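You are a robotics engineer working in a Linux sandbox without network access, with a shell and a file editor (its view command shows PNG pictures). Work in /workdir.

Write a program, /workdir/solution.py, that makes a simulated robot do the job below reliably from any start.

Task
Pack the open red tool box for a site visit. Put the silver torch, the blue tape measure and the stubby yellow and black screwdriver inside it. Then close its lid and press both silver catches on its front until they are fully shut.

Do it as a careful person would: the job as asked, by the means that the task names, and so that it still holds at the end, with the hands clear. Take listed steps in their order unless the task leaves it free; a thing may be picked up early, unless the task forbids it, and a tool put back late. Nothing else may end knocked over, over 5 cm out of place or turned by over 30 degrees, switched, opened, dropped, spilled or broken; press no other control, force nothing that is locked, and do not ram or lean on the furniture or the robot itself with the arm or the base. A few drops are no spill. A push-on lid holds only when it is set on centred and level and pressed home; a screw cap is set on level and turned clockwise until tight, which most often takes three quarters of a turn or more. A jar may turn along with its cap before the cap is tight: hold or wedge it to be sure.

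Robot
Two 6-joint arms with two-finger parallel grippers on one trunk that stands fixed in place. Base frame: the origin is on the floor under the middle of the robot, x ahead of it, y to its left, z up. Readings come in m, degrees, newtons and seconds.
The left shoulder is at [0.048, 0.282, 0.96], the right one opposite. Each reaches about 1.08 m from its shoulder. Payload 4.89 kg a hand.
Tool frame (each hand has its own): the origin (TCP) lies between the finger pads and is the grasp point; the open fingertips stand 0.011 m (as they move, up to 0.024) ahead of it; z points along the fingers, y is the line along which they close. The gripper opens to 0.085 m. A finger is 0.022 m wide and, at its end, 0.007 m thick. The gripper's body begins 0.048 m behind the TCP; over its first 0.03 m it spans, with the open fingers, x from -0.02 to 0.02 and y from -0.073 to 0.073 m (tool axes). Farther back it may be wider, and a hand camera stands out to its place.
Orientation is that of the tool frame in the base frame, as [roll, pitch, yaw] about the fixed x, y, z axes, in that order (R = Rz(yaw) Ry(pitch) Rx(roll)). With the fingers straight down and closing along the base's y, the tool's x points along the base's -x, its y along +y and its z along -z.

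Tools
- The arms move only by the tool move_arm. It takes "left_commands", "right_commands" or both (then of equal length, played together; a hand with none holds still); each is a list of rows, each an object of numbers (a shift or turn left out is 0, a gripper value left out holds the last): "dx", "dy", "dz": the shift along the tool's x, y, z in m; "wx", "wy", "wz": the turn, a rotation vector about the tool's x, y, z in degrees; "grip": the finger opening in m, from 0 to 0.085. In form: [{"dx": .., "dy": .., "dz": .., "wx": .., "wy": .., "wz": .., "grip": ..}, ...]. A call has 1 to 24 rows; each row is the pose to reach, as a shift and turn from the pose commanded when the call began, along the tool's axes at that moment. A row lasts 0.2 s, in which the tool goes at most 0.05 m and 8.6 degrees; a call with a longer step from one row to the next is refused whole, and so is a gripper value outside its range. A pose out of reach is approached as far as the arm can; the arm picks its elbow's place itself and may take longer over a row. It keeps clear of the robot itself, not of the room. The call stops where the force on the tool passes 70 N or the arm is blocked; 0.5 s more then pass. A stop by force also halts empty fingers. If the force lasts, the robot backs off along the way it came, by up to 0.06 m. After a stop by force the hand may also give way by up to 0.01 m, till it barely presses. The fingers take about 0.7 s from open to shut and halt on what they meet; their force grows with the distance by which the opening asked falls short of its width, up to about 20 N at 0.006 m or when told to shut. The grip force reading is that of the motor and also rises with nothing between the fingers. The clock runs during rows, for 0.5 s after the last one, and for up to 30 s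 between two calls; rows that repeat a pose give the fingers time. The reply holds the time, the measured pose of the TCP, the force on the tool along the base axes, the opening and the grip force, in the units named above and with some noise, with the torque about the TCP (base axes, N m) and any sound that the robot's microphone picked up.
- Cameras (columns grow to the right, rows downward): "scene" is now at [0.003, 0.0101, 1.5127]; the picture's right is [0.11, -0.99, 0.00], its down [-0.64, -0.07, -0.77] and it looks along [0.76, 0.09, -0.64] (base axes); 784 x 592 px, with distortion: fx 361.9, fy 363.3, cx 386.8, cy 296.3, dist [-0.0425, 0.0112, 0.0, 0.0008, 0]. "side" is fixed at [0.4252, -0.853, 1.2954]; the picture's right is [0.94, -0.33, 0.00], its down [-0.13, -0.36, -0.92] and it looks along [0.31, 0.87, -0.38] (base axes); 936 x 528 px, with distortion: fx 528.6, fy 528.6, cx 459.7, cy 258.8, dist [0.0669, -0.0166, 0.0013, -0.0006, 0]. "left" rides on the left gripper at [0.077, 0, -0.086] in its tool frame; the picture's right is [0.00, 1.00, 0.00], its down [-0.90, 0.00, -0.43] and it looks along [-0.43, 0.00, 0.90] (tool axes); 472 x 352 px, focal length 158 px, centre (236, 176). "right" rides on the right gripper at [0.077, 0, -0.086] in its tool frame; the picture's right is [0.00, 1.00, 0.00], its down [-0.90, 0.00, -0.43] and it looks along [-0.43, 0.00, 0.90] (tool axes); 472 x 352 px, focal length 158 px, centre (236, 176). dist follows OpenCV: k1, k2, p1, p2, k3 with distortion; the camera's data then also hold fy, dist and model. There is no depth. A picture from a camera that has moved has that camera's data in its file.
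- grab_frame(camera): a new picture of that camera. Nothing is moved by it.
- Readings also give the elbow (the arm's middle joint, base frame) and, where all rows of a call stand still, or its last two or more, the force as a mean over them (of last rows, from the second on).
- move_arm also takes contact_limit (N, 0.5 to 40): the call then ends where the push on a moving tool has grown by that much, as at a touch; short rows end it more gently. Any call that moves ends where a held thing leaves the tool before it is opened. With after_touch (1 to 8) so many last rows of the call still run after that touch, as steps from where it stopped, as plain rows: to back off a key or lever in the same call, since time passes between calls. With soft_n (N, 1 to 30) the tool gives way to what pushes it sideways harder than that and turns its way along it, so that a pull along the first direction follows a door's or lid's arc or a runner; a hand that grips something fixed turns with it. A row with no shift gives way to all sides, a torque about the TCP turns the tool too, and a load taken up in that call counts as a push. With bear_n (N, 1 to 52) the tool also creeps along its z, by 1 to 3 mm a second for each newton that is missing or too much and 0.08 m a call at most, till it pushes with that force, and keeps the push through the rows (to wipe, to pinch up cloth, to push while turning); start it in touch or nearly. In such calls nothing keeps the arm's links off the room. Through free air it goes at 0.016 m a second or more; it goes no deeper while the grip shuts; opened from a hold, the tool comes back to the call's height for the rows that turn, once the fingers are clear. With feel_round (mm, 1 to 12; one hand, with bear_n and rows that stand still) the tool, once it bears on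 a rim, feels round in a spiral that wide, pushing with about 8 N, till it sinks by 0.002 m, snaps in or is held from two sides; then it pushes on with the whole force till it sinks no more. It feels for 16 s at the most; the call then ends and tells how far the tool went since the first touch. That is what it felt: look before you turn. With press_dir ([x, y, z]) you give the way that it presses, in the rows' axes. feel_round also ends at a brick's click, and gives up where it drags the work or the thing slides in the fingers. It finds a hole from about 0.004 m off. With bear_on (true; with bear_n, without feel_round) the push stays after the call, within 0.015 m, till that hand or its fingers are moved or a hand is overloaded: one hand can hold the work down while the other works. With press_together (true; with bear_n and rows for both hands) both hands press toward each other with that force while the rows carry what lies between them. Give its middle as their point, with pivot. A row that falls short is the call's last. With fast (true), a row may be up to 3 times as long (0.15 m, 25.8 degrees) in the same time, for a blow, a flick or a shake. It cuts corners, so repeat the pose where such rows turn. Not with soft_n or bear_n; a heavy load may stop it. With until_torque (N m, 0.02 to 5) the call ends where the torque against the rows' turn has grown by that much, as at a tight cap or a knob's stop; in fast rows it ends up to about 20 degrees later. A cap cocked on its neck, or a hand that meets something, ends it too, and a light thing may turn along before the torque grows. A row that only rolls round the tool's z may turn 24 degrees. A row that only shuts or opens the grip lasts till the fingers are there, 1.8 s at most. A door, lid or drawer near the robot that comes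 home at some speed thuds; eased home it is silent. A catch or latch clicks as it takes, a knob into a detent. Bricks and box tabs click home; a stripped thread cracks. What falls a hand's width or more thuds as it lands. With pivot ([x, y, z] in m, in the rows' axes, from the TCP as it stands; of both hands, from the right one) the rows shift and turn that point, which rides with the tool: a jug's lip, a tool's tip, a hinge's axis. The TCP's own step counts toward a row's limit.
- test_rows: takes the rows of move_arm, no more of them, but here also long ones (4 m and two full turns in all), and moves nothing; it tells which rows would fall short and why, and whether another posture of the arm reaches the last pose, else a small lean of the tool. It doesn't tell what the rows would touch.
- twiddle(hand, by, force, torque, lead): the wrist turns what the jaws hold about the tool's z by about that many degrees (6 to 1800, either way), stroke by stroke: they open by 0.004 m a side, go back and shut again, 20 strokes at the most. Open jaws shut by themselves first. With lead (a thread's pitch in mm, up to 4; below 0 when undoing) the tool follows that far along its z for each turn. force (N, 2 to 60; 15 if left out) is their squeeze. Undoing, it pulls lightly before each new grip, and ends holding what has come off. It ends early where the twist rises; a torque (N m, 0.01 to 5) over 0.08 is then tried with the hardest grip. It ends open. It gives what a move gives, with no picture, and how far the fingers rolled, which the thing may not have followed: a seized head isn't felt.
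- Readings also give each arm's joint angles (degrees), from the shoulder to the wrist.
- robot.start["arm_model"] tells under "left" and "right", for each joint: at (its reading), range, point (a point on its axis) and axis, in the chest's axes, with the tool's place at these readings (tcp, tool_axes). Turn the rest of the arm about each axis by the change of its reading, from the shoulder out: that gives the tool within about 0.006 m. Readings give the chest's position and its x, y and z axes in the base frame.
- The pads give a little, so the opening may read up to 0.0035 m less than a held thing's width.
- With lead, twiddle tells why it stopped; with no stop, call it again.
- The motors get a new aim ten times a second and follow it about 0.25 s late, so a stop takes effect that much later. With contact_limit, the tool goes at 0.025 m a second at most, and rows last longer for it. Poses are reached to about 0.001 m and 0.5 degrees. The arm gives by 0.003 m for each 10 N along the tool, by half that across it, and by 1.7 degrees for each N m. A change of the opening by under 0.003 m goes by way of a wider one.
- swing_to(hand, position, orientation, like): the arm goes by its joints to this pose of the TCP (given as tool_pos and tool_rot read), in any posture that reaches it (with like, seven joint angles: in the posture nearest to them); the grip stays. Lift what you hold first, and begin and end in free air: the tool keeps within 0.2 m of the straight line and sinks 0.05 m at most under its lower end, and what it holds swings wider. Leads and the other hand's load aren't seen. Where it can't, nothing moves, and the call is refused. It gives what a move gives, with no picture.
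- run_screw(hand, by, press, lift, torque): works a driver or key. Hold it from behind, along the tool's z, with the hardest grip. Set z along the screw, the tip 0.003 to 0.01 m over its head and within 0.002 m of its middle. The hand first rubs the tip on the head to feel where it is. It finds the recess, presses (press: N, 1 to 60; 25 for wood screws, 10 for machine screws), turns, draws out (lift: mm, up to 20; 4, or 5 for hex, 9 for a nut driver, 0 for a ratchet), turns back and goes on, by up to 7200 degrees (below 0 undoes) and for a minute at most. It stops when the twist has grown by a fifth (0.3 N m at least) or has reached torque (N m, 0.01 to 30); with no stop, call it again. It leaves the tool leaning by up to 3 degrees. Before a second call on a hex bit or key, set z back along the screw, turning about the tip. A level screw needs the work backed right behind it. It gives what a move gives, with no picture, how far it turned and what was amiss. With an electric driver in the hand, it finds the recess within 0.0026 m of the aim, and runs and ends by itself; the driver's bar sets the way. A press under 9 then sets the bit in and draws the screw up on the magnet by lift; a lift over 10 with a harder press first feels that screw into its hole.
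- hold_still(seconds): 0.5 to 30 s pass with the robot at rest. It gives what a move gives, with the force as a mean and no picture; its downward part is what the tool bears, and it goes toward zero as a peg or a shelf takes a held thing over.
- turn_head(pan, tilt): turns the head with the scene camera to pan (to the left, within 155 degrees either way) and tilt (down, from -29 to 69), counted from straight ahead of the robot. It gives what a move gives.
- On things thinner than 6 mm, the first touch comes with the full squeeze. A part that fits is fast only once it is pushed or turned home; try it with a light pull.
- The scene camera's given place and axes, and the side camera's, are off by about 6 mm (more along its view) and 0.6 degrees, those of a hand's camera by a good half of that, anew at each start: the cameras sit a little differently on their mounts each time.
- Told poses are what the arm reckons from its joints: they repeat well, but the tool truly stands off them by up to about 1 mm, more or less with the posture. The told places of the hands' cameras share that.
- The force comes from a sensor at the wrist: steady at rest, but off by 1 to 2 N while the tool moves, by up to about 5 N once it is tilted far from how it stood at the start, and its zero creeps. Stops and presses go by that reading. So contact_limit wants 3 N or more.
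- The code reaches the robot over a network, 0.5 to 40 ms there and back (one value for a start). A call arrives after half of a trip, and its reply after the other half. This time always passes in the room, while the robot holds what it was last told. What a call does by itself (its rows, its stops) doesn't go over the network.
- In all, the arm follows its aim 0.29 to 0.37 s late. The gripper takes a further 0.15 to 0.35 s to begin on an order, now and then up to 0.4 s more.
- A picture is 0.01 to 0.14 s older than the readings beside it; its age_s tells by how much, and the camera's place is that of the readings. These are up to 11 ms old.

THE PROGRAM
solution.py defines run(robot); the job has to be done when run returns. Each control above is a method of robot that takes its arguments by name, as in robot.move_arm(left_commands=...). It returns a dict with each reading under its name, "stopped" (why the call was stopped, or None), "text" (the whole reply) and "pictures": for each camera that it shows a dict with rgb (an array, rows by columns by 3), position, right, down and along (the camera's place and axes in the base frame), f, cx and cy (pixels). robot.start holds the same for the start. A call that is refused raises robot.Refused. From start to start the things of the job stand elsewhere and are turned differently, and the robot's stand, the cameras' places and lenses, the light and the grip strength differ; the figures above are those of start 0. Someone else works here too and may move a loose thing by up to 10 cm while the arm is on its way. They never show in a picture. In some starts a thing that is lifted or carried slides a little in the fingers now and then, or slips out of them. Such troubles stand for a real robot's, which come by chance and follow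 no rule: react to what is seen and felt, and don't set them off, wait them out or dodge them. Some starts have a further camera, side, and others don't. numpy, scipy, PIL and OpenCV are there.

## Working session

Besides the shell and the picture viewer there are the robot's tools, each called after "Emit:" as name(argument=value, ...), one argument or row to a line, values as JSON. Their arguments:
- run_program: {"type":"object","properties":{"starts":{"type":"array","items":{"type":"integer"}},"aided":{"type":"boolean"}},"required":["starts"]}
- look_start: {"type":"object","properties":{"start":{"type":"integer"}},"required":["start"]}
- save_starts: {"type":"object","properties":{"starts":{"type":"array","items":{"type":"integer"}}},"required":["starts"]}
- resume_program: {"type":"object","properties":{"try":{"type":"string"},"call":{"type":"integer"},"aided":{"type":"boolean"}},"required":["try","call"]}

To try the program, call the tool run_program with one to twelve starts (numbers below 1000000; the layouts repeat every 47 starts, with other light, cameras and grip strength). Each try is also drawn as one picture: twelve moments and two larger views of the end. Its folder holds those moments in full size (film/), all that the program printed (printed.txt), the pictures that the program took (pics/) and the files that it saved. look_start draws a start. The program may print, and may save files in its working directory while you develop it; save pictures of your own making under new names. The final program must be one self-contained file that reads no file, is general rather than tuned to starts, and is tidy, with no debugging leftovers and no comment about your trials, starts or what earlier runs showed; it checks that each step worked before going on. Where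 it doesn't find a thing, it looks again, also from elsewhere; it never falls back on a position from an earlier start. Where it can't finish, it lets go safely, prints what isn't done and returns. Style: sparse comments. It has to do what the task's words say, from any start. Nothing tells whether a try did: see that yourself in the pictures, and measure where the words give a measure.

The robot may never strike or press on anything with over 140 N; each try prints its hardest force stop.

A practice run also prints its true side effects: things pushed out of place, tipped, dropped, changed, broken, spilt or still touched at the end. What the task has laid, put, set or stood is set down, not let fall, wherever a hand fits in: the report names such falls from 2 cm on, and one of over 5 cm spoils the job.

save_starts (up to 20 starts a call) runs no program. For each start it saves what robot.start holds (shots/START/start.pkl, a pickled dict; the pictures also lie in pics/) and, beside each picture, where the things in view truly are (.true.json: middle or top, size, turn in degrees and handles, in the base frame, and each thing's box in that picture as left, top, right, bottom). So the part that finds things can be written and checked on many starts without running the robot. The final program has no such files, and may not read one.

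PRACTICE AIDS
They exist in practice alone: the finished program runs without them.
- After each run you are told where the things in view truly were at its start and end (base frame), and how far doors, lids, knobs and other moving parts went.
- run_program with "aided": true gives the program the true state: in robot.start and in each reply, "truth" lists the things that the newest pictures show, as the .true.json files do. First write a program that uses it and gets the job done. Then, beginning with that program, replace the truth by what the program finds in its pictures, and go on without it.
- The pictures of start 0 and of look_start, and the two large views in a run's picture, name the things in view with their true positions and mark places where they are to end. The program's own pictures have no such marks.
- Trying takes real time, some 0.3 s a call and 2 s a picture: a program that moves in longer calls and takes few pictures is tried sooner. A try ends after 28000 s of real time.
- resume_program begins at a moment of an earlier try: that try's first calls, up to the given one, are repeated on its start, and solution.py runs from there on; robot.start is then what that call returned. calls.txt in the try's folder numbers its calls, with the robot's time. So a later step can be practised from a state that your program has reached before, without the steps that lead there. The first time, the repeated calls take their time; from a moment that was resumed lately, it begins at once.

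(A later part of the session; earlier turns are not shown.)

```bash
cd /workdir && ls -la . src && cat src/a_geom.py src/b_boxvis.py
```

```text
.:
total 72
drwxr-xr-x  8 agent agent 4096 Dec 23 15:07 .
drwxr-xr-x 22 root  root  4096 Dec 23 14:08 ..
-rw-r--r--  1 agent agent 1386 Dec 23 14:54 dev.py
-rw-r--r--  1 agent agent 1482 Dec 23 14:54 g1.py
-rw-r--r--  1 agent agent 1096 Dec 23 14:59 g2.py
-rw-r--r--  1 agent agent  829 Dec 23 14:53 mont.py
drwxr-xr-x  2 agent agent 4096 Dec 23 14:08 pics
drwxr-xr-x  5 agent agent 4096 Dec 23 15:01 runs
drwxr-xr-x 36 agent agent 4096 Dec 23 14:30 shots
-rw-r--r--  1 agent agent 5048 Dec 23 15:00 solution.py
drwxr-xr-x  2 agent agent 4096 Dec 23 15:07 src
drwxr-xr-x  3 agent agent 4096 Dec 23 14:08 start0
-rw-r--r--  1 agent agent  786 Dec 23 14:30 tab.py
-rw-r--r--  1 agent agent 1220 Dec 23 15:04 tbox.py
-rw-r--r--  1 agent agent 2163 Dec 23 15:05 tbox2.py
-rw-r--r--  1 agent agent 1761 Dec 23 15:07 tplan.py
drwxr-xr-x  2 agent agent 4096 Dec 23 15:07 v

src:
total 68
drwxr-xr-x 2 agent agent  4096 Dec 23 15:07 .
drwxr-xr-x 8 agent agent  4096 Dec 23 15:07 ..
-rw-r--r-- 1 agent agent  4083 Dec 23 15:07 a_geom.py
-rw-r--r-- 1 agent agent  8803 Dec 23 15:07 b_boxvis.py
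-rw-r--r-- 1 agent agent  2821 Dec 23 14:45 base0.py
-rw-r--r-- 1 agent agent  1338 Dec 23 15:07 c_things.py
-rw-r--r-- 1 agent agent 10654 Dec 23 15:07 d_arm.py
-rw-r--r-- 1 agent agent  1492 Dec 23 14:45 e1.py
-rw-r--r-- 1 agent agent  2557 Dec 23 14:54 e2.py
-rw-r--r-- 1 agent agent  2227 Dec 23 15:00 e3.py
-rw-r--r-- 1 agent agent  9850 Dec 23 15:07 e_plans.py
"""Packs the torch, tape measure and screwdriver into the tool box, shuts its lid and both catches."""
import itertools
import math
from collections import namedtuple

import cv2
import numpy as np
from scipy.spatial import cKDTree
from scipy.spatial.transform import Rotation

AHEAD, LEFT, UP = np.eye(3)
FINGERS_DOWN = np.diag([-1.0, 1.0, -1.0])
BENCH = 0.71


class Trouble(Exception):
    """A step did not go as planned."""


# ---------------------------------------------------------------- geometry

def sin(degrees):
    return np.sin(np.radians(degrees))


def cos(degrees):
    return np.cos(np.radians(degrees))


def unit(v):
    v = np.asarray(v, float)
    return v / np.maximum(np.linalg.norm(v, axis=-1, keepdims=True), 1e-12)


def turn(axis, degrees):
    cross = np.cross(np.eye(3), axis)
    degrees = np.asarray(degrees)[..., None, None]
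    return np.eye(3) + sin(degrees) * cross + (1 - cos(degrees)) * (cross @ cross)


def frame(z, y):
    """Axes with the given z and with y as near as may be to the given one."""
    z = unit(z)
    y = unit(y - z * np.sum(y * z, axis=-1, keepdims=True))
    return np.stack([np.cross(y, z), y, z], -1)


def apply(axes, v):
    return np.einsum("...ij,...j->...i", axes, v)


def grid(*ranges):
    return np.array(list(itertools.product(*ranges)), float)


class Block(namedtuple("Block", "origin axes low high")):
    """A cuboid from low to high in the frame given by origin and axes."""

    def corners(self):
        return grid(*zip(self.low, self.high)) @ self.axes.T + self.origin

    def distance(self, points):
        local = (points - self.origin) @ self.axes
        out = np.maximum(np.maximum(self.low - local, local - self.high), 0)
        return np.sqrt(np.einsum("...i,...i", out, out))


class ToolBox:
    """The box's own frame lies under its middle, with x toward the catches."""
    HALF = np.array([0.1, 0.2])
    RIM = 0.135
    SHEET = 0.004
    HINGE = np.array([-0.103, 0, 0.135])
    LID_OPEN = 105
    # Parts of the lid, from its hinge.
    SLAB = (0.004, -0.2, 0.001), (0.203, 0.2, 0.0245)
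    TAB = (0.203, -0.035, 0.012), (0.221, 0.035, 0.020)
    HANDLE = (0.095, -0.068, 0.023), (0.111, 0.068, 0.066)
    CATCHES = (0.12, -0.12)
    CATCH_OPEN = 70
    CATCH_FACE = 0.116

    def __init__(self, pose, lid=LID_OPEN):
        self.pose, self.lid = np.array(pose, float), lid
        self.origin = np.array([pose[0], pose[1], BENCH])
        self.axes = turn(UP, pose[2])

    def to_world(self, points):
        return np.asarray(points) @ self.axes.T + self.origin

    def to_local(self, points):
        return (points - self.origin) @ self.axes

    def holds(self, point):
        return bool(np.all(np.abs(self.to_local(point)[:2]) < self.HALF))

    def lid_frame(self, angle):
        return self.to_world(self.HINGE), self.axes @ turn(LEFT, -angle)

    def thumb_tab(self, y, angle):
        """The outer edge of a catch's thumb tab, in the box's frame."""
        return np.array([0.109, y, 0.1]) + turn(LEFT, angle) @ [0.024, 0, 0.05]

    def part(self, low, high):
        return Block(self.origin, self.axes, low, high)

    def red_parts(self):
        return [self.part((*-self.HALF, 0), (*self.HALF, self.RIM)), Block(*self.lid_frame(self.lid), *self.SLAB)]

    def walls(self):
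        (x, y), t, z = self.HALF, self.SHEET, self.RIM
        return [self.part((-x, -y, 0), (t - x, y, z)), self.part((x - t, -y, 0), (x, y, z)),
                self.part((-x, -y, 0), (x, t - y, z)), self.part((-x, y - t, 0), (x, y, z))]

    def open_catch(self, y):
        return self.part((0.1, y - 0.02, 0.09), (0.166, y + 0.02, 0.126))

    def lid_solids(self):
        keepers = [((0.203, y - 0.018, 0.004), (0.216, y + 0.018, 0.012)) for y in self.CATCHES]
        return [Block(*self.lid_frame(self.lid), *p) for p in (self.SLAB, self.TAB, self.HANDLE, *keepers)]

    def solids(self, lid=True, skip_catch=None):
        catches = [self.open_catch(y) for y in self.CATCHES if y != skip_catch]
        return self.walls() + catches + (self.lid_solids() if lid else [])


# ---------------------------------------------------------------- cameras and the box in their pictures

class Mounts:
    """How each camera sits off its told place (m) and axes (degrees), as learnt from the box's outline."""

    def __init__(self, names):
        self.slot = {name: slice(6 * i, 6 * i + 6) for i, name in enumerate(names)}
        spread = [[0.002] * 3 + [0.25] * 3 if name in ("left", "right") else [0.005, 0.005, 0.01] + [0.6] * 3
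                  for name in names]
        self.error = np.zeros(6 * len(names))
        self.trust = np.diag(np.ravel(spread) ** -2)


class View:
    def __init__(self, name, picture, mounts):
        self.name, self.picture, self.mounts = name, picture, mounts
        self.rgb = np.asarray(picture["rgb"], np.float32)
        self.told_axes = np.column_stack([picture[k] for k in ("right", "down", "along")])
        self.size = np.array(self.rgb.shape[1::-1])
        self.focal = np.array([picture["f"], picture.get("fy", picture["f"])])
        self.centre = np.array([picture["cx"], picture["cy"]]) - 0.5
        r, g, b = cv2.split(cv2.GaussianBlur(self.rgb, (0, 0), 0.7))
        self.redness = r - g - np.maximum(g - b, 0)
        self.red = (self.redness > 0.22 * (r + g + 20)).astype(np.float32)
        self.dark = (np.maximum(r, np.maximum(g, b)) < 50).astype(np.float32)

    def place(self, error=None):
        e = (self.mounts.error if error is None else error)[self.mounts.slot[self.name]]
        tilt = Rotation.from_rotvec(e[3:], degrees=True).as_matrix()
        return self.picture["position"] + self.told_axes @ e[:3], self.told_axes @ tilt

    def project(self, points, error=None):
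        """Pixels of the points; those far out of view land far outside the picture."""
        eye, axes = self.place(error)
        local = (points - eye) @ axes
        xy = local[..., :2] / np.maximum(local[..., 2:], 1e-3)
        if self.picture.get("dist") is not None:
            k1, k2, p1, p2, k3 = self.picture["dist"]
            x, y = np.moveaxis(np.clip(xy, -1.6, 1.6), -1, 0)
            r = np.minimum(x * x + y * y, 2.5)
            skew = np.stack([2 * p1 * x * y + p2 * (r + 2 * x * x), p1 * (r + 2 * y * y) + 2 * p2 * x * y], -1)
            xy = xy * (1 + r * (k1 + r * (k2 + r * k3)))[..., None] + skew
        return np.clip(self.centre + self.focal * xy, -2e4, 2e4)

    def on_level(self, pixels, z):
        """Where the pixels' rays meet the height z, leaving lens distortion aside."""
        eye, axes = self.place()
        rays = (pixels - self.centre) / self.focal @ axes[:, :2].T + axes[:, 2]
        return eye + rays * ((z - eye[2]) / np.minimum(rays[..., 2], -1e-3))[..., None]


def sample(image, pixels, outside=0.0):
    """The image's values at a 2-D array of pixels."""
    return cv2.remap(image, np.asarray(pixels, np.float32), None, cv2.INTER_LINEAR, borderValue=(outside,) * 3)


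def red_match(views, shrink=3):
    """Gives a function that tells how well a box covers the red in the pictures, 1 at best."""
    votes = [cv2.resize(v.red - (1 - v.red) * (1 - v.dark), None, fx=1 / shrink, fy=1 / shrink,
                        interpolation=cv2.INTER_AREA) for v in views]
    reds = [max(np.maximum(vote, 0).sum(), 100) for vote in votes]

    def match(box):
        corners = np.array([part.corners() for part in box.red_parts()])
        total = 0
        for view, vote, red in zip(views, votes, reds):
            cover = np.zeros(vote.shape, np.uint8)
            for pixels in (view.project(corners) + 0.5) / shrink - 0.5:
                cv2.fillConvexPoly(cover, cv2.convexHull((pixels * 16).astype(np.int32)), 1, shift=4)
            total += vote[cover > 0].sum() / red
        return total / len(views)
    return match


def climb(score, start, steps, rounds):
    """Pattern search for the highest score, with steps halved each round."""
    best, value = np.array(start, float), score(start)
    for scale in 0.5 ** np.arange(rounds):
        moves = np.vstack([np.diag(steps), -np.diag(steps)]) * scale
        for _ in range(20):
            before = value
            for move in moves:
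                trial = score(best + move)
                if trial > value:
                    best, value = best + move, trial
            if value == before:
                break
    return value, best


def search_box(views, lid):
    """The box roughly, tried at every heading on the largest red patch of each picture."""
    match = red_match(views)
    starts = []
    for view in views:
        count, _, stats, middles = cv2.connectedComponentsWithStats(view.red.astype(np.uint8))
        if count > 1:
            spot = view.on_level(middles[1 + np.argmax(stats[1:, cv2.CC_STAT_AREA])], BENCH + ToolBox.RIM)
            starts.append(spot[:2])
    if not starts:
        return None

    def score(pose):
        return match(ToolBox(pose, lid))
    rough = [climb(score, max(((*xy, yaw) for xy in starts), key=score), (0.03, 0.03, 8), 1)
             for yaw in range(0, 360, 30)]
    rough.sort(key=lambda found: -found[0])
    value, pose = max((climb(score, p, (0.012, 0.012, 4), 3) for _, p in rough[:3]), key=lambda found: found[0])
    return ToolBox(pose, lid) if value > 0.4 else None


def outline(box, eye):
    """Points on the box's rounded outline as seen from eye, with their outward normals."""
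    points, normals = [], []
    for part in box.red_parts():
        ends = np.array([part.low, part.high])
        local_eye = (eye - part.origin) @ part.axes
        for k, a, b in itertools.product(range(3), (0, 1), (0, 1)):
            across = [(k + 1) % 3, (k + 2) % 3]
            radius = 0.007 if k == 2 else 0.002
            out = np.array([2 * a - 1, 2 * b - 1])
            along = np.arange(ends[0, k] + 0.015, ends[1, k] - 0.012, 0.01)
            p = np.zeros((len(along), 3))
            p[:, k], p[:, across] = along, ends[[a, b], across] - radius * out
            n = unit(np.cross(np.eye(3)[k], p - local_eye))
            n *= np.sign(n[:, across] @ out)[:, None]
            shown = np.all(n[:, across] * out > 0, axis=1)
            points.append((p + radius * n)[shown] @ part.axes.T + part.origin)
            normals.append(n[shown] @ part.axes.T)
    return np.vstack(points), np.vstack(normals)


def red_edges(view, box, reach):
    """Outline points in the box's frame, the pixels where red ends beside them, and the normals there."""
    points, normals = outline(box, view.place()[0])
    pixels = view.project(points)
    across = unit(view.project(points + 0.001 * normals) - pixels)
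    offsets = np.arange(-reach - 3, reach + 3.1, 0.5)
    line = pixels[:, None] + offsets[:, None] * across[:, None]
    red, level, dark = (sample(image, line) for image in (view.red, view.redness, view.dark))
    fall = np.pad(level[:, :-2] - level[:, 2:], ((0, 0), (1, 1)))
    at = 6 + np.argmax((fall[:, 6:-6] * red[:, :-12] * (1 - red[:, 12:])), axis=1)
    rows = np.arange(len(at))
    near = at[:, None] + np.arange(-3, 4)
    weight = np.maximum(fall[rows[:, None], near], 1e-6)
    shift = (weight * offsets[near]).sum(1) / weight.sum(1) + 0.35
    good = ((red[rows, at - 6] > 0.9) & (red[rows, at + 6] < 0.1) & (dark[rows, at + 6] < 0.5) & (fall[rows, at] > 6)
            & np.all((line > 1) & (line < view.size - 2), axis=(1, 2)))
    return box.to_local(points[good]), (pixels + shift[:, None] * across)[good], across[good]


def fit_box(views, box, mounts):
    """Fits the box's pose and the cameras' mounts to its outline. None if that is not where expected."""
    state = np.concatenate([box.pose, mounts.error])
    prior, trust = state.copy(), np.zeros((len(state), len(state)))
    trust[:3, :3], trust[3:, 3:] = np.diag(np.array([0.02, 0.02, 4.0]) ** -2), mounts.trust
    for reach in (9, 6, 4, 3):
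        edges = [red_edges(view, ToolBox(state[:3], box.lid), reach) for view in views]

        def misfit(s):
            placed = ToolBox(s[:3])
            return np.concatenate([((view.project(placed.to_world(p), s[3:]) - seen) * n).sum(1)
                                   for view, (p, seen, n) in zip(views, edges)])
        miss = misfit(state)
        slope = np.column_stack([(misfit(state + d) - miss) / 1e-5 for d in np.eye(len(state)) * 1e-5])
        step = np.zeros(len(state))
        for _ in range(5):
            weight = 0.7 / (1 + ((miss + slope @ step) / (0.2 * reach)) ** 2)
            total = slope.T * weight @ slope + trust
            step = np.linalg.solve(total, trust @ (prior - state) - slope.T @ (weight * miss))
        state = state + step
    close = np.abs(misfit(state)) < 1.2
    if close.sum() < 25 or close.mean() < 0.7:
        return None
    mounts.error, mounts.trust = state[3:], np.linalg.inv(np.linalg.inv(total)[3:, 3:])
    return ToolBox(state[:3], box.lid)
```

```bash
cd /workdir && cat src/c_things.py src/d_arm.py
```

```text
# ---------------------------------------------------------------- the loose things

# In a thing's own frame x runs along it and z up from the bench.
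# hold: where it is gripped; width: between the fingers there; balls: rows of x, y, z, radius that enclose it.
Shape = namedtuple("Shape", "name size hold width balls")
TORCH = Shape("torch", (0.167, 0.044, 0.044), (-0.002, 0, 0.018), 0.029,
              [(x, 0, 0.017, 0.018) for x in (-0.07, -0.045, -0.02, 0.005)] + [(0.035, 0, 0.02, 0.022), (0.066, 0, 0.022, 0.027)])
TAPE = Shape("tape measure", (0.072, 0.032, 0.067), (0, 0, 0.04), 0.032,
             [(x, 0, z, 0.026) for x in (-0.017, 0.017) for z in (0.02, 0.047)])
TAPE_FLAT = Shape("tape measure", (0.072, 0.067, 0.032), (0, 0, 0.016), 0.067,
                  [(x, y, 0.02, 0.026) for x in (-0.017, 0.017) for y in (-0.014, 0.014)])
DRIVER = Shape("screwdriver", (0.095, 0.036, 0.033), (-0.023, 0, 0.0165), 0.034,
               [(-0.031, 0, 0.017, 0.02), (-0.012, 0, 0.017, 0.02), (0.018, 0, 0.017, 0.008), (0.041, 0, 0.017, 0.008)])


class Thing(namedtuple("Thing", "shape spot yaw")):
    def block(self):
        x, y, z = self.shape.size
        return Block(self.spot, turn(UP, self.yaw), (-x / 2, -y / 2, 0), (x / 2, y / 2, z))

    def hold(self):
        return self.spot + turn(UP, self.yaw) @ self.shape.hold


# ---------------------------------------------------------------- the arms

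HAND_CAMERA = np.array([0.077, 0, -0.086])


def fingertip(gap):
    """How far the fingertips stand ahead of the TCP."""
    return np.sqrt(0.057 ** 2 - (gap / 2 - 0.006) ** 2) - 0.033


def hand_balls(gap, pads=True):
    """Rows of x, y, z, radius in the tool frame that enclose the gripper and its camera."""
    tip, y = fingertip(gap), gap / 2
    knuckle = -0.054 - 0.34 * gap
    side = [(0, y + 0.016, tip - 0.05, 0.017), (0, y / 2 + 0.04, (tip - 0.05 + knuckle) / 2, 0.014),
            (0, 0.058, knuckle, 0.014), (0, y / 2 + 0.01, -0.054, 0.021)]
    if pads:
        side += [(x, y + 0.006, tip - z, 0.008) for x in (-0.005, 0.005) for z in (0.007, 0.018, 0.029)]
    body = [(0, 0, -0.078, 0.028), (0.083, 0, -0.097, 0.021), (0.055, 0, -0.112, 0.014), (-0.044, 0, -0.098, 0.027)]
    body += [(0, 0, z, 0.047) for z in (-0.115, -0.15, -0.185, -0.22, -0.255)]
    return np.vstack([side, np.multiply(side, (1, -1, 1, 1)), body])


class Room:
    """What the arm has to keep clear of."""

    def __init__(self, blocks, clutter):
        self.blocks = blocks
        self.clutter = cKDTree(clutter) if len(clutter) else None

    def distance(self, points):
        least = np.min([block.distance(points) for block in self.blocks], axis=0)
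        if self.clutter is not None:
            low = points[..., 2] < self.clutter.maxes[2] + 0.08
            least[low] = np.minimum(least[low], self.clutter.query(points[low], distance_upper_bound=0.08)[0])
        return least


def cheapest(cost, low, high, rng, count=600):
    """Random search between the bounds, narrowing in on the best rows. Gives the cost and the row."""
    low, high = np.array(low, float), np.array(high, float)
    rows = rng.uniform(low, high, (count, len(low)))
    costs = cost(rows)
    for keep, spread in ((40, 0.15), (25, 0.1), (15, 0.07), (8, 0.05), (4, 0.03), (2, 0.015)):
        best = np.argsort(costs)[:keep]
        fresh = rows[rng.choice(best, count // 3)]
        fresh = np.clip(fresh + rng.normal(0, spread, fresh.shape) * (high - low), low, high)
        rows, costs = np.vstack([rows[best], fresh]), np.concatenate([costs[best], cost(fresh)])
    return costs.min(), rows[np.argmin(costs)]


class Arm:
    """A posture is heading, shoulder, elbow, and the tool's pitch, sway and spin, in degrees."""
    UPPER, FORE, OFFSET, WRIST, HAND = 0.425, 0.392, 0.127, 0.1, 0.242
    BARRED = 100

    def __init__(self, robot, side):
        self.robot, self.side, self.reply = robot, side, robot.start
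        self.base = np.add(robot.start["chest position"], robot.start["arm_model"][side]["point"][0])
        self.inward = -1 if side == "left" else 1
        self.heard = ""
        self.rest = np.array([-20.0 * self.inward, -5, 90, 0, 0, 0])

    def reading(self, name):
        return self.reply[f"{self.side}_{name}"]

    @property
    def gap(self):
        return self.reading("finger_gap")

    @property
    def pose(self):
        axes = Rotation.from_euler("xyz", self.reading("tool_rot"), degrees=True).as_matrix()
        return np.array(self.reading("tool_pos")), axes

    def solve(self, tcp, axes):
        """The postures for these poses, and how many degrees each keeps from the joints' ends."""
        x, y, z = np.moveaxis(tcp - self.HAND * axes[..., 2] - self.base, -1, 0)
        radius = np.maximum(np.hypot(x, y), self.OFFSET)
        heading = np.degrees(np.arctan2(y, x) - self.inward * np.arcsin(self.OFFSET / radius))
        m = turn(UP, -heading) @ axes
        pitch = np.degrees(np.arctan2(-m[..., 0, 2], -m[..., 2, 2]))
        sway = np.degrees(np.arcsin(np.clip(m[..., 1, 2], -1, 1)))
        spin = np.degrees(np.arctan2(m[..., 1, 0], m[..., 1, 1]))
        out = np.sqrt(radius ** 2 - self.OFFSET ** 2) - self.WRIST * cos(pitch)
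        rise = z + self.WRIST * sin(pitch)
        bend = (out ** 2 + rise ** 2 - self.UPPER ** 2 - self.FORE ** 2) / (2 * self.UPPER * self.FORE)
        elbow = np.degrees(np.arccos(np.clip(bend, -1, 1)))
        lift = np.arctan2(self.FORE * sin(elbow), self.UPPER + self.FORE * cos(elbow))
        shoulder = np.degrees(np.arctan2(out, rise) - lift)
        slack = np.min([elbow - 14 - 150 * np.maximum(bend - 1, 0), 140 - elbow, 74 - np.abs(sway),
                        169 - np.abs(spin), 105 - shoulder], axis=0)
        return np.stack([heading, shoulder, elbow, pitch, sway, spin], -1), slack

    def links(self, postures):
        """The tool's poses at these postures, and points along the forearm and wrist."""
        heading, shoulder, elbow, pitch, sway, spin = np.moveaxis(postures, -1, 0)
        plane = turn(UP, heading)
        start = self.base + self.UPPER * (plane @ turn(LEFT, shoulder))[..., 2]
        end = start + self.FORE * (plane @ turn(LEFT, shoulder + elbow))[..., 2]
        across = self.inward * self.OFFSET * plane[..., 1]
        pitched = plane @ turn(LEFT, pitch)
        onward = self.WRIST * pitched[..., 0]
        axes = pitched @ turn(AHEAD, sway) @ FINGERS_DOWN @ turn(UP, spin)
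        points = [start + (end - start) * k for k in np.linspace(0.2, 1, 8)]
        points += [end + across * k for k in (-0.2, 0.35, 0.7)] + [end + across + onward * k for k in (-0.15, 0.4)]
        return end + across + onward + self.HAND * axes[..., 2], axes, np.stack(points, -2)

    def clearances(self, postures, balls, room, floor):
        tcp, axes, points = self.links(postures)
        points = np.concatenate([points, tcp[..., None, :] + balls[..., :3] @ np.swapaxes(axes, -1, -2)], -2)
        radii = np.full(points.shape[:-1], 0.048)
        radii[..., -balls.shape[-2]:] = balls[..., 3]
        return np.minimum(room.distance(points), points[..., 2] - floor) - radii

    def strain(self, tcp, axes, balls, room, want=0.025, need=0.005):
        """A cost for each row of poses that grows near the joints' ends and near the room; BARRED or more if unfit."""
        postures, slack = self.solve(tcp, axes)
        clear = self.clearances(postures, balls, room, BENCH - 0.025).min(1)
        slack = slack.min(1)
        crowding = (np.maximum(want - clear, 0) / 0.01) ** 2
        unfit = (slack < 0) | (clear.min(1) < need) | (np.abs(np.diff(postures, axis=1)).max((1, 2)) > 90)
        return crowding.max(1) + 0.2 * crowding.sum(1) + np.maximum(14 - slack, 0) / 7 + self.BARRED * unfit

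    def route(self, goal, balls, room, rng, nearest=0.35):
        """Postures that lead clear of the room to the goal, none with the tool's x under nearest."""
        start = self.solve(*self.pose)[0]
        weights = np.array([1, 1, 0.6, 0.5, 0.5, 0.25])

        def length(a, b):
            return np.linalg.norm((a - b) * weights, axis=-1)

        def clear(postures):
            return self.clearances(postures, balls, room, BENCH + 0.02).min(-1)

        def free(a, b, margin):
            count = int(length(a, b)) + 3
            postures = np.linspace(a, b, count)
            ease = np.min([c - 0.003 + 0.001 * length(postures, end) for end, c in ends], axis=0)
            return np.all(clear(postures) > np.minimum(margin, ease))
        ends = [(start, clear(start)), (goal, clear(goal))]
        for margin in (0.03, 0.015):
            if free(start, goal, margin):
                return [start, goal]
            via = start + (goal - start) * rng.uniform(-0.1, 1.1, (1500, 1))
            via += rng.normal(0, 1, via.shape) * (25, 25, 35, 25, 25, 40) * rng.uniform(0.2, 1, (1500, 1))
            tcp, axes, _ = self.links(via)
            via = via[(self.solve(tcp, axes)[1] > 0) & (via[:, 2] > 0) & (np.abs(via[:, 5]) < 169)
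                      & (clear(via) > margin) & (tcp[:, 0] > nearest) & (tcp[:, 0] < 0.95) & (tcp[:, 2] < 1.3)
                      & (np.abs(tcp[:, 1] - self.base[1] / 2) < 0.5)]
            via = via[np.argsort(length(start, via) + length(via, goal))][::max(len(via) // 120, 1)]
            from_start, from_goal = [], []
            for posture in via:
                first, last = free(start, posture, margin), free(posture, goal, margin)
                if first and last:
                    return [start, posture, goal]
                from_start += [posture] * int(first)
                from_goal += [posture] * int(last)
            for a, b in itertools.product(from_start[:15], from_goal[:15]):
                if free(a, b, margin):
                    return [start, a, b, goal]
        raise Trouble(f"no clear way for the {self.side} arm")

    def send(self, rows, **options):
        self.reply = self.robot.move_arm(**{f"{self.side}_commands": rows}, **options)
        self.heard += str(self.reply.get("heard", ""))
        return not self.reply["stopped"]

    def follow(self, poses, step=0.04, settle=0, **options):
        """Leads the tool through the poses. False if it was stopped on the way."""
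        path = [self.pose]
        for tcp, axes in poses:
            here, facing = path[-1]
            twist = Rotation.from_matrix(facing.T @ axes).as_rotvec()
            count = max(1, math.ceil(np.linalg.norm(tcp - here) / step), math.ceil(np.linalg.norm(twist) / 0.145))
            path += [(here + (tcp - here) * k, facing @ Rotation.from_rotvec(twist * k).as_matrix())
                     for k in np.arange(1, count + 1) / count]
        path += [path[-1]] * settle
        for i in range(0, len(path) - 1, 24):
            here, facing = path[i]
            shifts = [(*(tcp - here) @ facing, *Rotation.from_matrix(facing.T @ axes).as_rotvec(degrees=True))
                      for tcp, axes in path[i + 1:i + 25]]
            rows = [dict(zip(("dx", "dy", "dz", "wx", "wy", "wz"), map(float, shift))) for shift in shifts]
            if not self.send(rows, **options):
                return False
        return True

    def go(self, tcp, axes, **options):
        return self.follow([(tcp, axes)], **options)

    def travel(self, postures, step=0.04):
        poses = []
        for a, b in zip(postures, postures[1:]):
            tcp, axes, _ = self.links(np.linspace(a, b, 21))
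            twist = Rotation.from_matrix(np.swapaxes(axes[:-1], 1, 2) @ axes[1:]).magnitude()
            count = math.ceil(20 * max(np.linalg.norm(np.diff(tcp, axis=0), axis=1).max() / step, twist.max() / 0.14))
            poses += zip(*self.links(np.linspace(a, b, max(count, 1) + 1)[1:])[:2])
        if not self.follow(poses, step=0.048, settle=1) or np.linalg.norm(self.pose[0] - poses[-1][0]) > 0.012:
            raise Trouble(f"the {self.side} arm did not arrive ({self.reply['stopped']})")

    def grip(self, gap):
        self.send([{"grip": float(min(gap, 0.085))}] * 3)
```

```bash
cd /workdir && cat src/e_plans.py tplan.py tab.py dev.py mont.py tbox.py
```

```text
# ---------------------------------------------------------------- planning the hand's poses

def vantage(rows, target):
    """Three poses a little apart from which the hand's camera sees the target."""
    lean_x, lean_y, spin, distance = rows.T
    sight = turn(AHEAD, lean_x) @ turn(LEFT, lean_y) @ turn(UP, spin) @ FINGERS_DOWN
    axes = (sight @ turn(LEFT, 8))[:, None]
    eye = target - distance[:, None] * sight[..., 2]
    return eye[:, None] + apply(axes, np.array([(0, 0, 0), (0.015, 0.045, 0), (0.035, -0.03, 0)]) - HAND_CAMERA), axes


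def plan_vantage(arm, room, target, distance, rng, spin=None):
    """With spin, the camera is turned about that far round its line of sight; else as little as may be."""
    spin_now = arm.solve(*arm.pose)[0][5]

    def cost(rows):
        tcp, axes = vantage(rows, target)
        eye = tcp[:, :1] + apply(axes, HAND_CAMERA)
        sight = eye + (target - eye) * np.linspace(0, 0.7, 12)[:, None]
        hidden = np.maximum(0.05 - room.distance(sight).min(1), 0) / 0.01
        turned = (arm.solve(tcp, axes)[0][:, 0, 5] - spin_now) / 120 if spin is None else (rows[:, 2] - spin) / 20
        return (arm.strain(tcp, axes, hand_balls(0.085), room, 0.04, 0.02) + hidden + turned ** 2
                + (rows[:, 0] ** 2 + rows[:, 1] ** 2) / 400 + (rows[:, 3] - distance) / 0.05)
    value, row = cheapest(cost, (-40, -40, -180, distance), (40, 40, 180, distance + 0.12), rng, 300)
    tcp, axes = vantage(row[None], target)
    return value, [(p, axes[0, 0]) for p in tcp[0]]


Transfer = namedtuple("Transfer", "gap load above grasp over place placed")


def tilted(yaw, roll, pitch):
    return turn(UP, yaw) @ turn(AHEAD, roll) @ turn(LEFT, pitch) @ FINGERS_DOWN


def plan_transfer(arm, thing, box, room, rng):
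    """Chooses the grasp together with the place in the box, so that the thing is set down about level."""
    shape = thing.shape
    gap = min(shape.width + 0.026, 0.085)
    balls = np.array(shape.balls)

    def lay_out(rows, flip):
        pitch, roll, x, y, yaw, place_roll, skew, lean = rows.T
        axes = tilted(thing.yaw + flip, roll, pitch)
        down = np.abs(axes[:, 2])
        lowest = np.max([down @ (0.011, g / 2 + 0.007, fingertip(g)) for g in (gap, shape.width)], axis=0)
        ahead = np.maximum((lowest + 0.004 - shape.hold[2]) / down[:, 2], 0.004)[:, None]
        grasp = thing.hold() - ahead * axes[..., 2]
        in_hand = np.swapaxes(turn(UP, flip) @ tilted(0, 0, pitch), 1, 2)
        load = np.tile(balls, (len(rows), 1, 1))
        load[..., :3] = apply(in_hand[:, None], balls[:, :3] - shape.hold) + (ahead * UP)[:, None]
        place_axes = tilted(yaw + flip, place_roll, pitch + skew)
        spot = box.to_world(np.column_stack([x, y, np.full(len(x), box.SHEET)]))
        place = spot + turn(UP, yaw) @ shape.hold - ahead * place_axes[..., 2]
        rise = UP - lean[:, None] * place_axes[..., 2] * (1, 1, 0)
        return ahead[:, 0], Transfer(gap, load, grasp - 0.085 * axes[..., 2], (grasp, axes),
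                                     place + 0.165 * rise, (place, place_axes), (spot, yaw))

    def cost(rows, flip):
        ahead, plan = lay_out(rows, flip)
        hand = np.concatenate([np.tile(hand_balls(gap), (len(rows), 1, 1)), plan.load], 1)[:, None]
        total = ((rows[:, [0, 1, 5, 6]] / (30, 12, 15, 7)) ** 2).sum(1) + (rows[:, 3] / 0.25) ** 2
        for (tcp, axes), top, count in ((plan.grasp, plan.above, 3), (plan.place, plan.over, 5)):
            total += arm.strain(np.linspace(tcp, top, count, axis=1), axes[:, None], hand, room)
        return total + arm.BARRED * (ahead > fingertip(shape.width) - 0.005)

    high = np.array([50, 22, 0.05, 0.16, 200, 25, 12, 1.5])
    low = np.append(-high[:-1], -0.5)
    value, row, flip = min(((*cheapest(lambda rows: cost(rows, flip), low, high, rng, 900), flip) for flip in (0, 180)),
                           key=lambda found: found[0])
    plan = lay_out(row[None], flip)[1]
    (grasp, axes), (place, place_axes), (spot, yaw) = ([v[0] for v in pair] for pair in (plan.grasp, plan.place, plan.placed))
    return value, Transfer(gap, plan.load[0], (plan.above[0], axes), (grasp, axes), (plan.over[0], place_axes),
                           (place, place_axes), Thing(shape, spot, yaw))


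def lid_poses(rows, angles, box, flip):
    """Poses that keep the lid's tab between the open fingers, resting on the lower one, and the play left.

    The tool's slope against the lid grows on the way down, so that at last only the tab is borne
    and no finger lies between lid and rim.
    """
    first_slope, first_side, last_side, gap = rows.T[..., None]
    done = np.clip((box.LID_OPEN - angles) / (box.LID_OPEN - 12), 0, 1)
    slope, side = first_slope + (40 - first_slope) * done, first_side + (last_side - first_side) * done
    back, across, upward = np.moveaxis(turn(UP, side) @ turn(LEFT, -slope), -1, 0)
    axes = frame(-back, flip * upward)
    (edge, _, tab_under), (tab_end, tab_side, tab_top) = box.TAB
    half = gap[..., None] / 2 * upward
    deeper = 0.014 * np.clip((38 - np.abs(slope)) / 15, 0, 1)
    tips = np.stack([edge + 0.005 - deeper + 0.011 * np.abs(sin(side)) - np.abs(half[..., 0]),
                     0.012 * sin(side) + np.sign(slope) * half[..., 1], np.zeros(side.shape)], -1)
    pad = grid(np.linspace(0, 0.036, 13), (-0.011, 0, 0.011)) @ np.stack([back, across], -2)

    def room_left(sign, slab, tab):
        x, y, z = np.moveaxis((tips + sign * half)[..., None, :] + pad, -1, 0)
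        face = np.where(x < edge, slab, np.where((x < tab_end) & (np.abs(y) < tab_side), tab, -sign))
        return (sign * (z - face)).min(-1)
    under, above = room_left(-1, box.SLAB[0][2], tab_under), room_left(1, box.SLAB[1][2], tab_top)
    tcp = tips + under[..., None] * UP + fingertip(gap)[..., None] * back
    hinge, lid_axes = box.lid_frame(angles)
    return hinge + apply(lid_axes, tcp), lid_axes @ axes, under + above


LidPlan = namedtuple("LidPlan", "gap ready swing land leave")


def plan_lid(arm, box, room, rng):
    """The room is given without the lid."""
    lid_room = Room(box.lid_solids(), [])
    outward, _, behind = box.lid_frame(box.lid)[1].T

    def path(rows, angles, flip):
        tcp, axes, play = lid_poses(rows, angles, box, flip)
        tcp[:, 0] -= play[:, :1] / 2 * behind
        ready = tcp[:, :1] + 0.045 * outward
        leave = tcp[:, -1:] + 0.03 * box.axes[:, 0] - 0.05 * axes[:, -1:, :, 2]
        return np.concatenate([ready, tcp, leave], 1), axes[:, [0, *range(len(angles)), -1]], play

    def cost(rows, flip):
        angles = np.linspace(box.lid, 0, 9)
        tcp, axes, play = path(rows, angles, flip)
        hand = hand_balls(0.07, pads=False)
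        hinge, lid_axes = box.lid_frame(angles)
        unturn = box.lid_frame(box.lid)[1] @ np.swapaxes(lid_axes, 1, 2)
        points = (tcp[:, 1:-1, None] - hinge + hand[:, :3] @ np.swapaxes(axes[:, 1:-1], -1, -2))
        clear = (lid_room.distance(hinge + apply(unturn[:, None], points)) - hand[:, 3]).min((1, 2))
        least = play.min(1)
        return (arm.strain(tcp, axes, hand, room, 0.015, 0.003) + (((rows[:, :3] - (10, 0, 0)) / (35, 45, 60)) ** 2).sum(1)
                + ((least - 0.016) / 0.006) ** 2 + (np.maximum(0.008 - clear, 0) / 0.004) ** 2
                + arm.BARRED * ((least < 0.006) | (clear < 0)))

    value, row, flip = min(((*cheapest(lambda rows: cost(rows, flip), (-55, -65, -95, 0.045), (40, 65, 95, 0.078), rng, 300),
                             flip) for flip in (1, -1)), key=lambda found: found[0])
    landing = np.arange(6, -1.3, -0.4)
    swing = np.concatenate([np.arange(box.lid, 60, -2.0), np.arange(min(box.lid, 60), 7, -3.0)])
    tcp, axes, _ = path(row[None], np.concatenate([swing, landing]), flip)
    poses = list(zip(tcp[0], axes[0]))
    return value, LidPlan(row[3], poses[0], poses[1:1 + len(swing)], poses[1 + len(swing):-1], poses[-1])


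CatchPlan = namedtuple("CatchPlan", "ready lift home leave")


def plan_catch(arm, box, catch, room, rng):
    """The shut fingers slope in under the thumb tab, lift it most of its arc, then press the lever to the box."""
    angles = np.array([82, 70, 58, 46, 35, 25])
    finger = np.array([(x, y, z) for z in np.linspace(-0.012, 0.024, 19) for x in (-0.011, 0.011)
                       for y in np.multiply((-1, 1), 0.014 if z < 0.017 else 0.007)])

    def path(rows, face):
        tilt, side = rows.T
        sloped = turn(UP, side) @ turn(LEFT, tilt) @ FINGERS_DOWN
        axes = sloped @ turn(UP, face)
        touch = sloped @ (0.013 if face % 180 else 0.011, 0, 0.007) - 0.014 * sin(side)[:, None] * LEFT
        lift = box.thumb_tab(catch, angles) - touch[:, None]
        x, y, _ = np.moveaxis(lift[:, -1:] + finger @ np.swapaxes(axes, 1, 2), -1, 0)
        foremost = np.where(np.abs(y - catch) < 0.017, x, 1).min(1)
        home = lift[:, -1] - (foremost - box.CATCH_FACE)[:, None] * AHEAD
        beside = lift[:, 0] - 0.035 * unit(axes[..., 2] * (1, 1, 0)) + 0.008 * AHEAD
        ready, leave = beside + 0.06 * UP, home + 0.02 * AHEAD - 0.012 * axes[..., 2]
        points = np.concatenate([np.stack([ready, beside], 1), lift, np.stack([home, leave, leave - 0.06 * axes[..., 2]], 1)], 1)
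        return box.to_world(points), (box.axes @ axes)[:, None]

    def cost(rows, face):
        return (arm.strain(*path(rows, face), hand_balls(0, pads=False), room, 0.015, 0.002)
                + (((rows - (52, 0)) / (12, 55)) ** 2).sum(1) + 0.5 * (face % 180 > 0))

    value, row, face = min(((*cheapest(lambda rows: cost(rows, face), (35, -115), (68, 115), rng, 120), face)
                            for face in (0, 90, 180, 270)), key=lambda found: found[0])
    tcp, axes = path(row[None], face)
    poses = [(p, axes[0, 0]) for p in tcp[0]]
    return value, CatchPlan(poses[0], poses[1:-3], poses[-3], poses[-2:])


from tbox import *
exec(''.join(open(f'src/{n}.py').read() for n in ('c_things','d_arm','e_plans')))
np.set_printoptions(precision=2,suppress=True,linewidth=220)
class FR:
    def __init__(s,d): s.start=d
_c=cheapest; LOG=[]
def cheapest(*a):
    r=_c(*a); LOG.append(r); return r
def last():
    r=min(LOG,key=lambda x:x[0]); i=[x[0] for x in LOG].index(r[0]); LOG.clear(); return ' '.join(f'{v:.0f}' if abs(v)>1.5 else f'{v:.2f}' for v in r[1])+f' #{i}'
NAMES={'torch':TORCH,'tape measure':TAPE,'stubby screwdriver':DRIVER}
if __name__=='__main__':
  for s in map(int,sys.argv[2:]):
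    d=pickle.load(open(f'shots/{s}/start.pkl','rb')); T=truth(s); box=ToolBox(true_box(T)); rng=np.random.default_rng(0)
    arms=[Arm(FR(d),x) for x in ('left','right')]
    o=f'{s} yaw {box.pose[2]:.0f}'; t0=time.time()
    if 'k' in sys.argv[1]:
        for a in arms: q=a.solve(*a.pose)[0]; print(q,a.reading('joint angles'),a.links(q)[0]-a.pose[0],abs(a.links(q)[1]-a.pose[1]).max())
    th={n:Thing(sh,np.array([*T[n]['centre'][:2],BENCH]),T[n]['yaw']) for n,sh in NAMES.items()}
    if 't' in sys.argv[1]:
      for n in th:
        room=Room(box.solids()+[t.block() for k,t in th.items() if k!=n],[])
        a=arms[0] if th[n].spot[1]>0 else arms[1]
        v,p=plan_transfer(a,th[n],box,room,rng); th[n]=p.placed
        o+=f' | {v:.1f} [{last()}]'
    if 'l' in sys.argv[1]:
      for a in arms:
        v,p=plan_lid(a,box,Room(box.solids(lid=False),[]),rng); o+=f' | {v:.1f} [{last()}]'
      box.lid=0
      for c in box.CATCHES:
        r=[]
        for a in arms:
            v,p=plan_catch(a,box,c,Room(box.solids(skip_catch=c),[]),rng); r.append((v,f' || {a.side[0]} {v:.1f} [{last()}]'))
        o+=min(r)[1]
    print(o,f'{time.time()-t0:.1f}s',flush=True)
import pickle,json,glob,sys,os
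import numpy as np
def truth(s):
    T={}
    for f in glob.glob(f'shots/{s}/pics/*.true.json'):
        for t in json.load(open(f))['things']: T[t['name']]=t
    return T
if __name__=='__main__':
  for s in sorted(int(x) for x in os.listdir('shots')):
    d=pickle.load(open(f'shots/{s}/start.pkl','rb'))
    T=truth(s)
    print(s,list(d['pictures']),d['chest position'],d['head pan, tilt'],d['left_tool_pos'],d['right_tool_pos'],d['pictures']['scene']['rgb'].shape,d['pictures']['scene']['f'],d['pictures']['left']['rgb'].shape,d['pictures']['left']['f'])
    for n,t in sorted(T.items()):
        print('   ',n,t['centre'],t.get('size',''),t.get('yaw',''),t.get('tilt',''),t.get('foot_top_z',''),t.get('pivot',''),t.get('now',''),t.get('handles',''))
import json,cv2,numpy as np,math,itertools
from scipy.spatial.transform import Rotation as Rot
from mont import mont
def load(f):
    c=json.load(open(f.replace('.png','.json')))
    c={k:(np.array(v) if isinstance(v,list) else v) for k,v in c.items()}
    c['rgb']=cv2.imread(f)[:,:,::-1].copy(); return c
def proj(c,P):
    d=np.asarray(P)-c['position']; z=d@c['along']; x=d@c['right']/z; y=d@c['down']/z
    if 'dist' in c:
        k1,k2,p1,p2,k3=c['dist']; r=x*x+y*y; g=1+r*(k1+r*(k2+r*k3))
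        x,y=x*g+2*p1*x*y+p2*(r+2*x*x),y*g+p1*(r+2*y*y)+2*p2*x*y
    return np.stack([c['cx']+c['f']*x,c['cy']+c.get('fy',c['f'])*y],-1)
def turn(axis,deg): return Rot.from_rotvec(np.array(axis,float)*math.radians(deg)).as_matrix()
def cub(lo,hi): return np.array(list(itertools.product(*zip(lo,hi))),float)
E=[(i,j) for i in range(8) for j in range(i) if bin(i^j).count('1')==1]
def zoom(c,centre,half,cubs,size=500,col=(0,255,0)):
    u,v=proj(c,centre); h=half*c['f']/((centre-c['position'])@c['along']); s=size/2/h
    M=np.array([[s,0,size/2-u*s],[0,s,size/2-v*s]])
    o=cv2.warpAffine(c['rgb'][:,:,::-1],M,(size,size),flags=cv2.INTER_CUBIC)
    for C in cubs:
        for i,j in E:
            L=np.linspace(C[i],C[j],20); L=L[(L-c['position'])@c['along']>0.02]
            if len(L)>1: cv2.polylines(o,[(proj(c,L)@M[:,:2].T+M[:,2]).round().astype(np.int32)],False,col,1)
    return o
import cv2,sys,numpy as np,os
def mont(files,out,cols=3,scale=1.0,crop=None):
    ims=[]
    for f in files:
        im=cv2.imread(f) if isinstance(f,str) else f
        if crop: im=im[crop[1]:crop[3],crop[0]:crop[2]]
        im=cv2.resize(im,None,fx=scale,fy=scale,interpolation=cv2.INTER_CUBIC if scale>1 else cv2.INTER_AREA)
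        if isinstance(f,str): cv2.putText(im,os.path.basename(f)[:-4],(5,16),0,0.5,(0,255,0),1)
        ims.append(im)
    h=max(i.shape[0] for i in ims); w=max(i.shape[1] for i in ims)
    ims=[cv2.copyMakeBorder(i,0,h-i.shape[0],0,w-i.shape[1],0) for i in ims]
    while len(ims)%cols: ims.append(ims[0]*0)
    cv2.imwrite(out,np.vstack([np.hstack(ims[i:i+cols]) for i in range(0,len(ims),cols)]),[1,92])
if __name__=='__main__':
    mont(sys.argv[3:],'v/a.jpg',int(sys.argv[1]),float(sys.argv[2]))
import time
from tab import *
exec(open('src/a_geom.py').read()+open('src/b_boxvis.py').read())
def true_box(T):
    a=np.array(T['left tool box catch']['pivot']);b=np.array(T['right tool box catch']['pivot']);h=np.array(T['tool box lid']['pivot'])
    f=(a+b)/2-h; l=b-a; yaw=np.degrees(np.angle(complex(*f[:2])+complex(*l[:2])*-1j))
    c=(a+b)/2*0.103/0.212+h*0.109/0.212
    return np.array([c[0],c[1],yaw])
if __name__=='__main__':
  np.set_printoptions(precision=1,suppress=True,linewidth=200)
  errs=[];ms=[]
  for s in range(34):
    d=pickle.load(open(f'shots/{s}/start.pkl','rb')); t=true_box(truth(s)); o=[]
    for names in (['scene','left','right'],list(d['pictures'])):
        m=Mounts(names); V=[View(n,d['pictures'][n],m) for n in names]
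        t0=time.time(); b=search_box(V,105); t1=time.time(); f=fit_box(V,b,m); t2=time.time()
        e=lambda b: None if b is None else np.r_[(b.pose[:2]-t[:2])*1e3,(b.pose[2]-t[2]+180)%360-180]
        o+=[e(b),round(float(red_match(V)(b)),2),e(f)]
    errs.append(o[-1]); ms.append(m.error)
    print(s,*o,round(t1-t0,1),round(t2-t1,1))
  print(np.mean(errs,0),np.std(errs,0)); ms=np.array(ms).reshape(-1,4,6)*[1e3,1e3,1e3,10,10,10]; print(ms.mean(0),ms.std(0))
```

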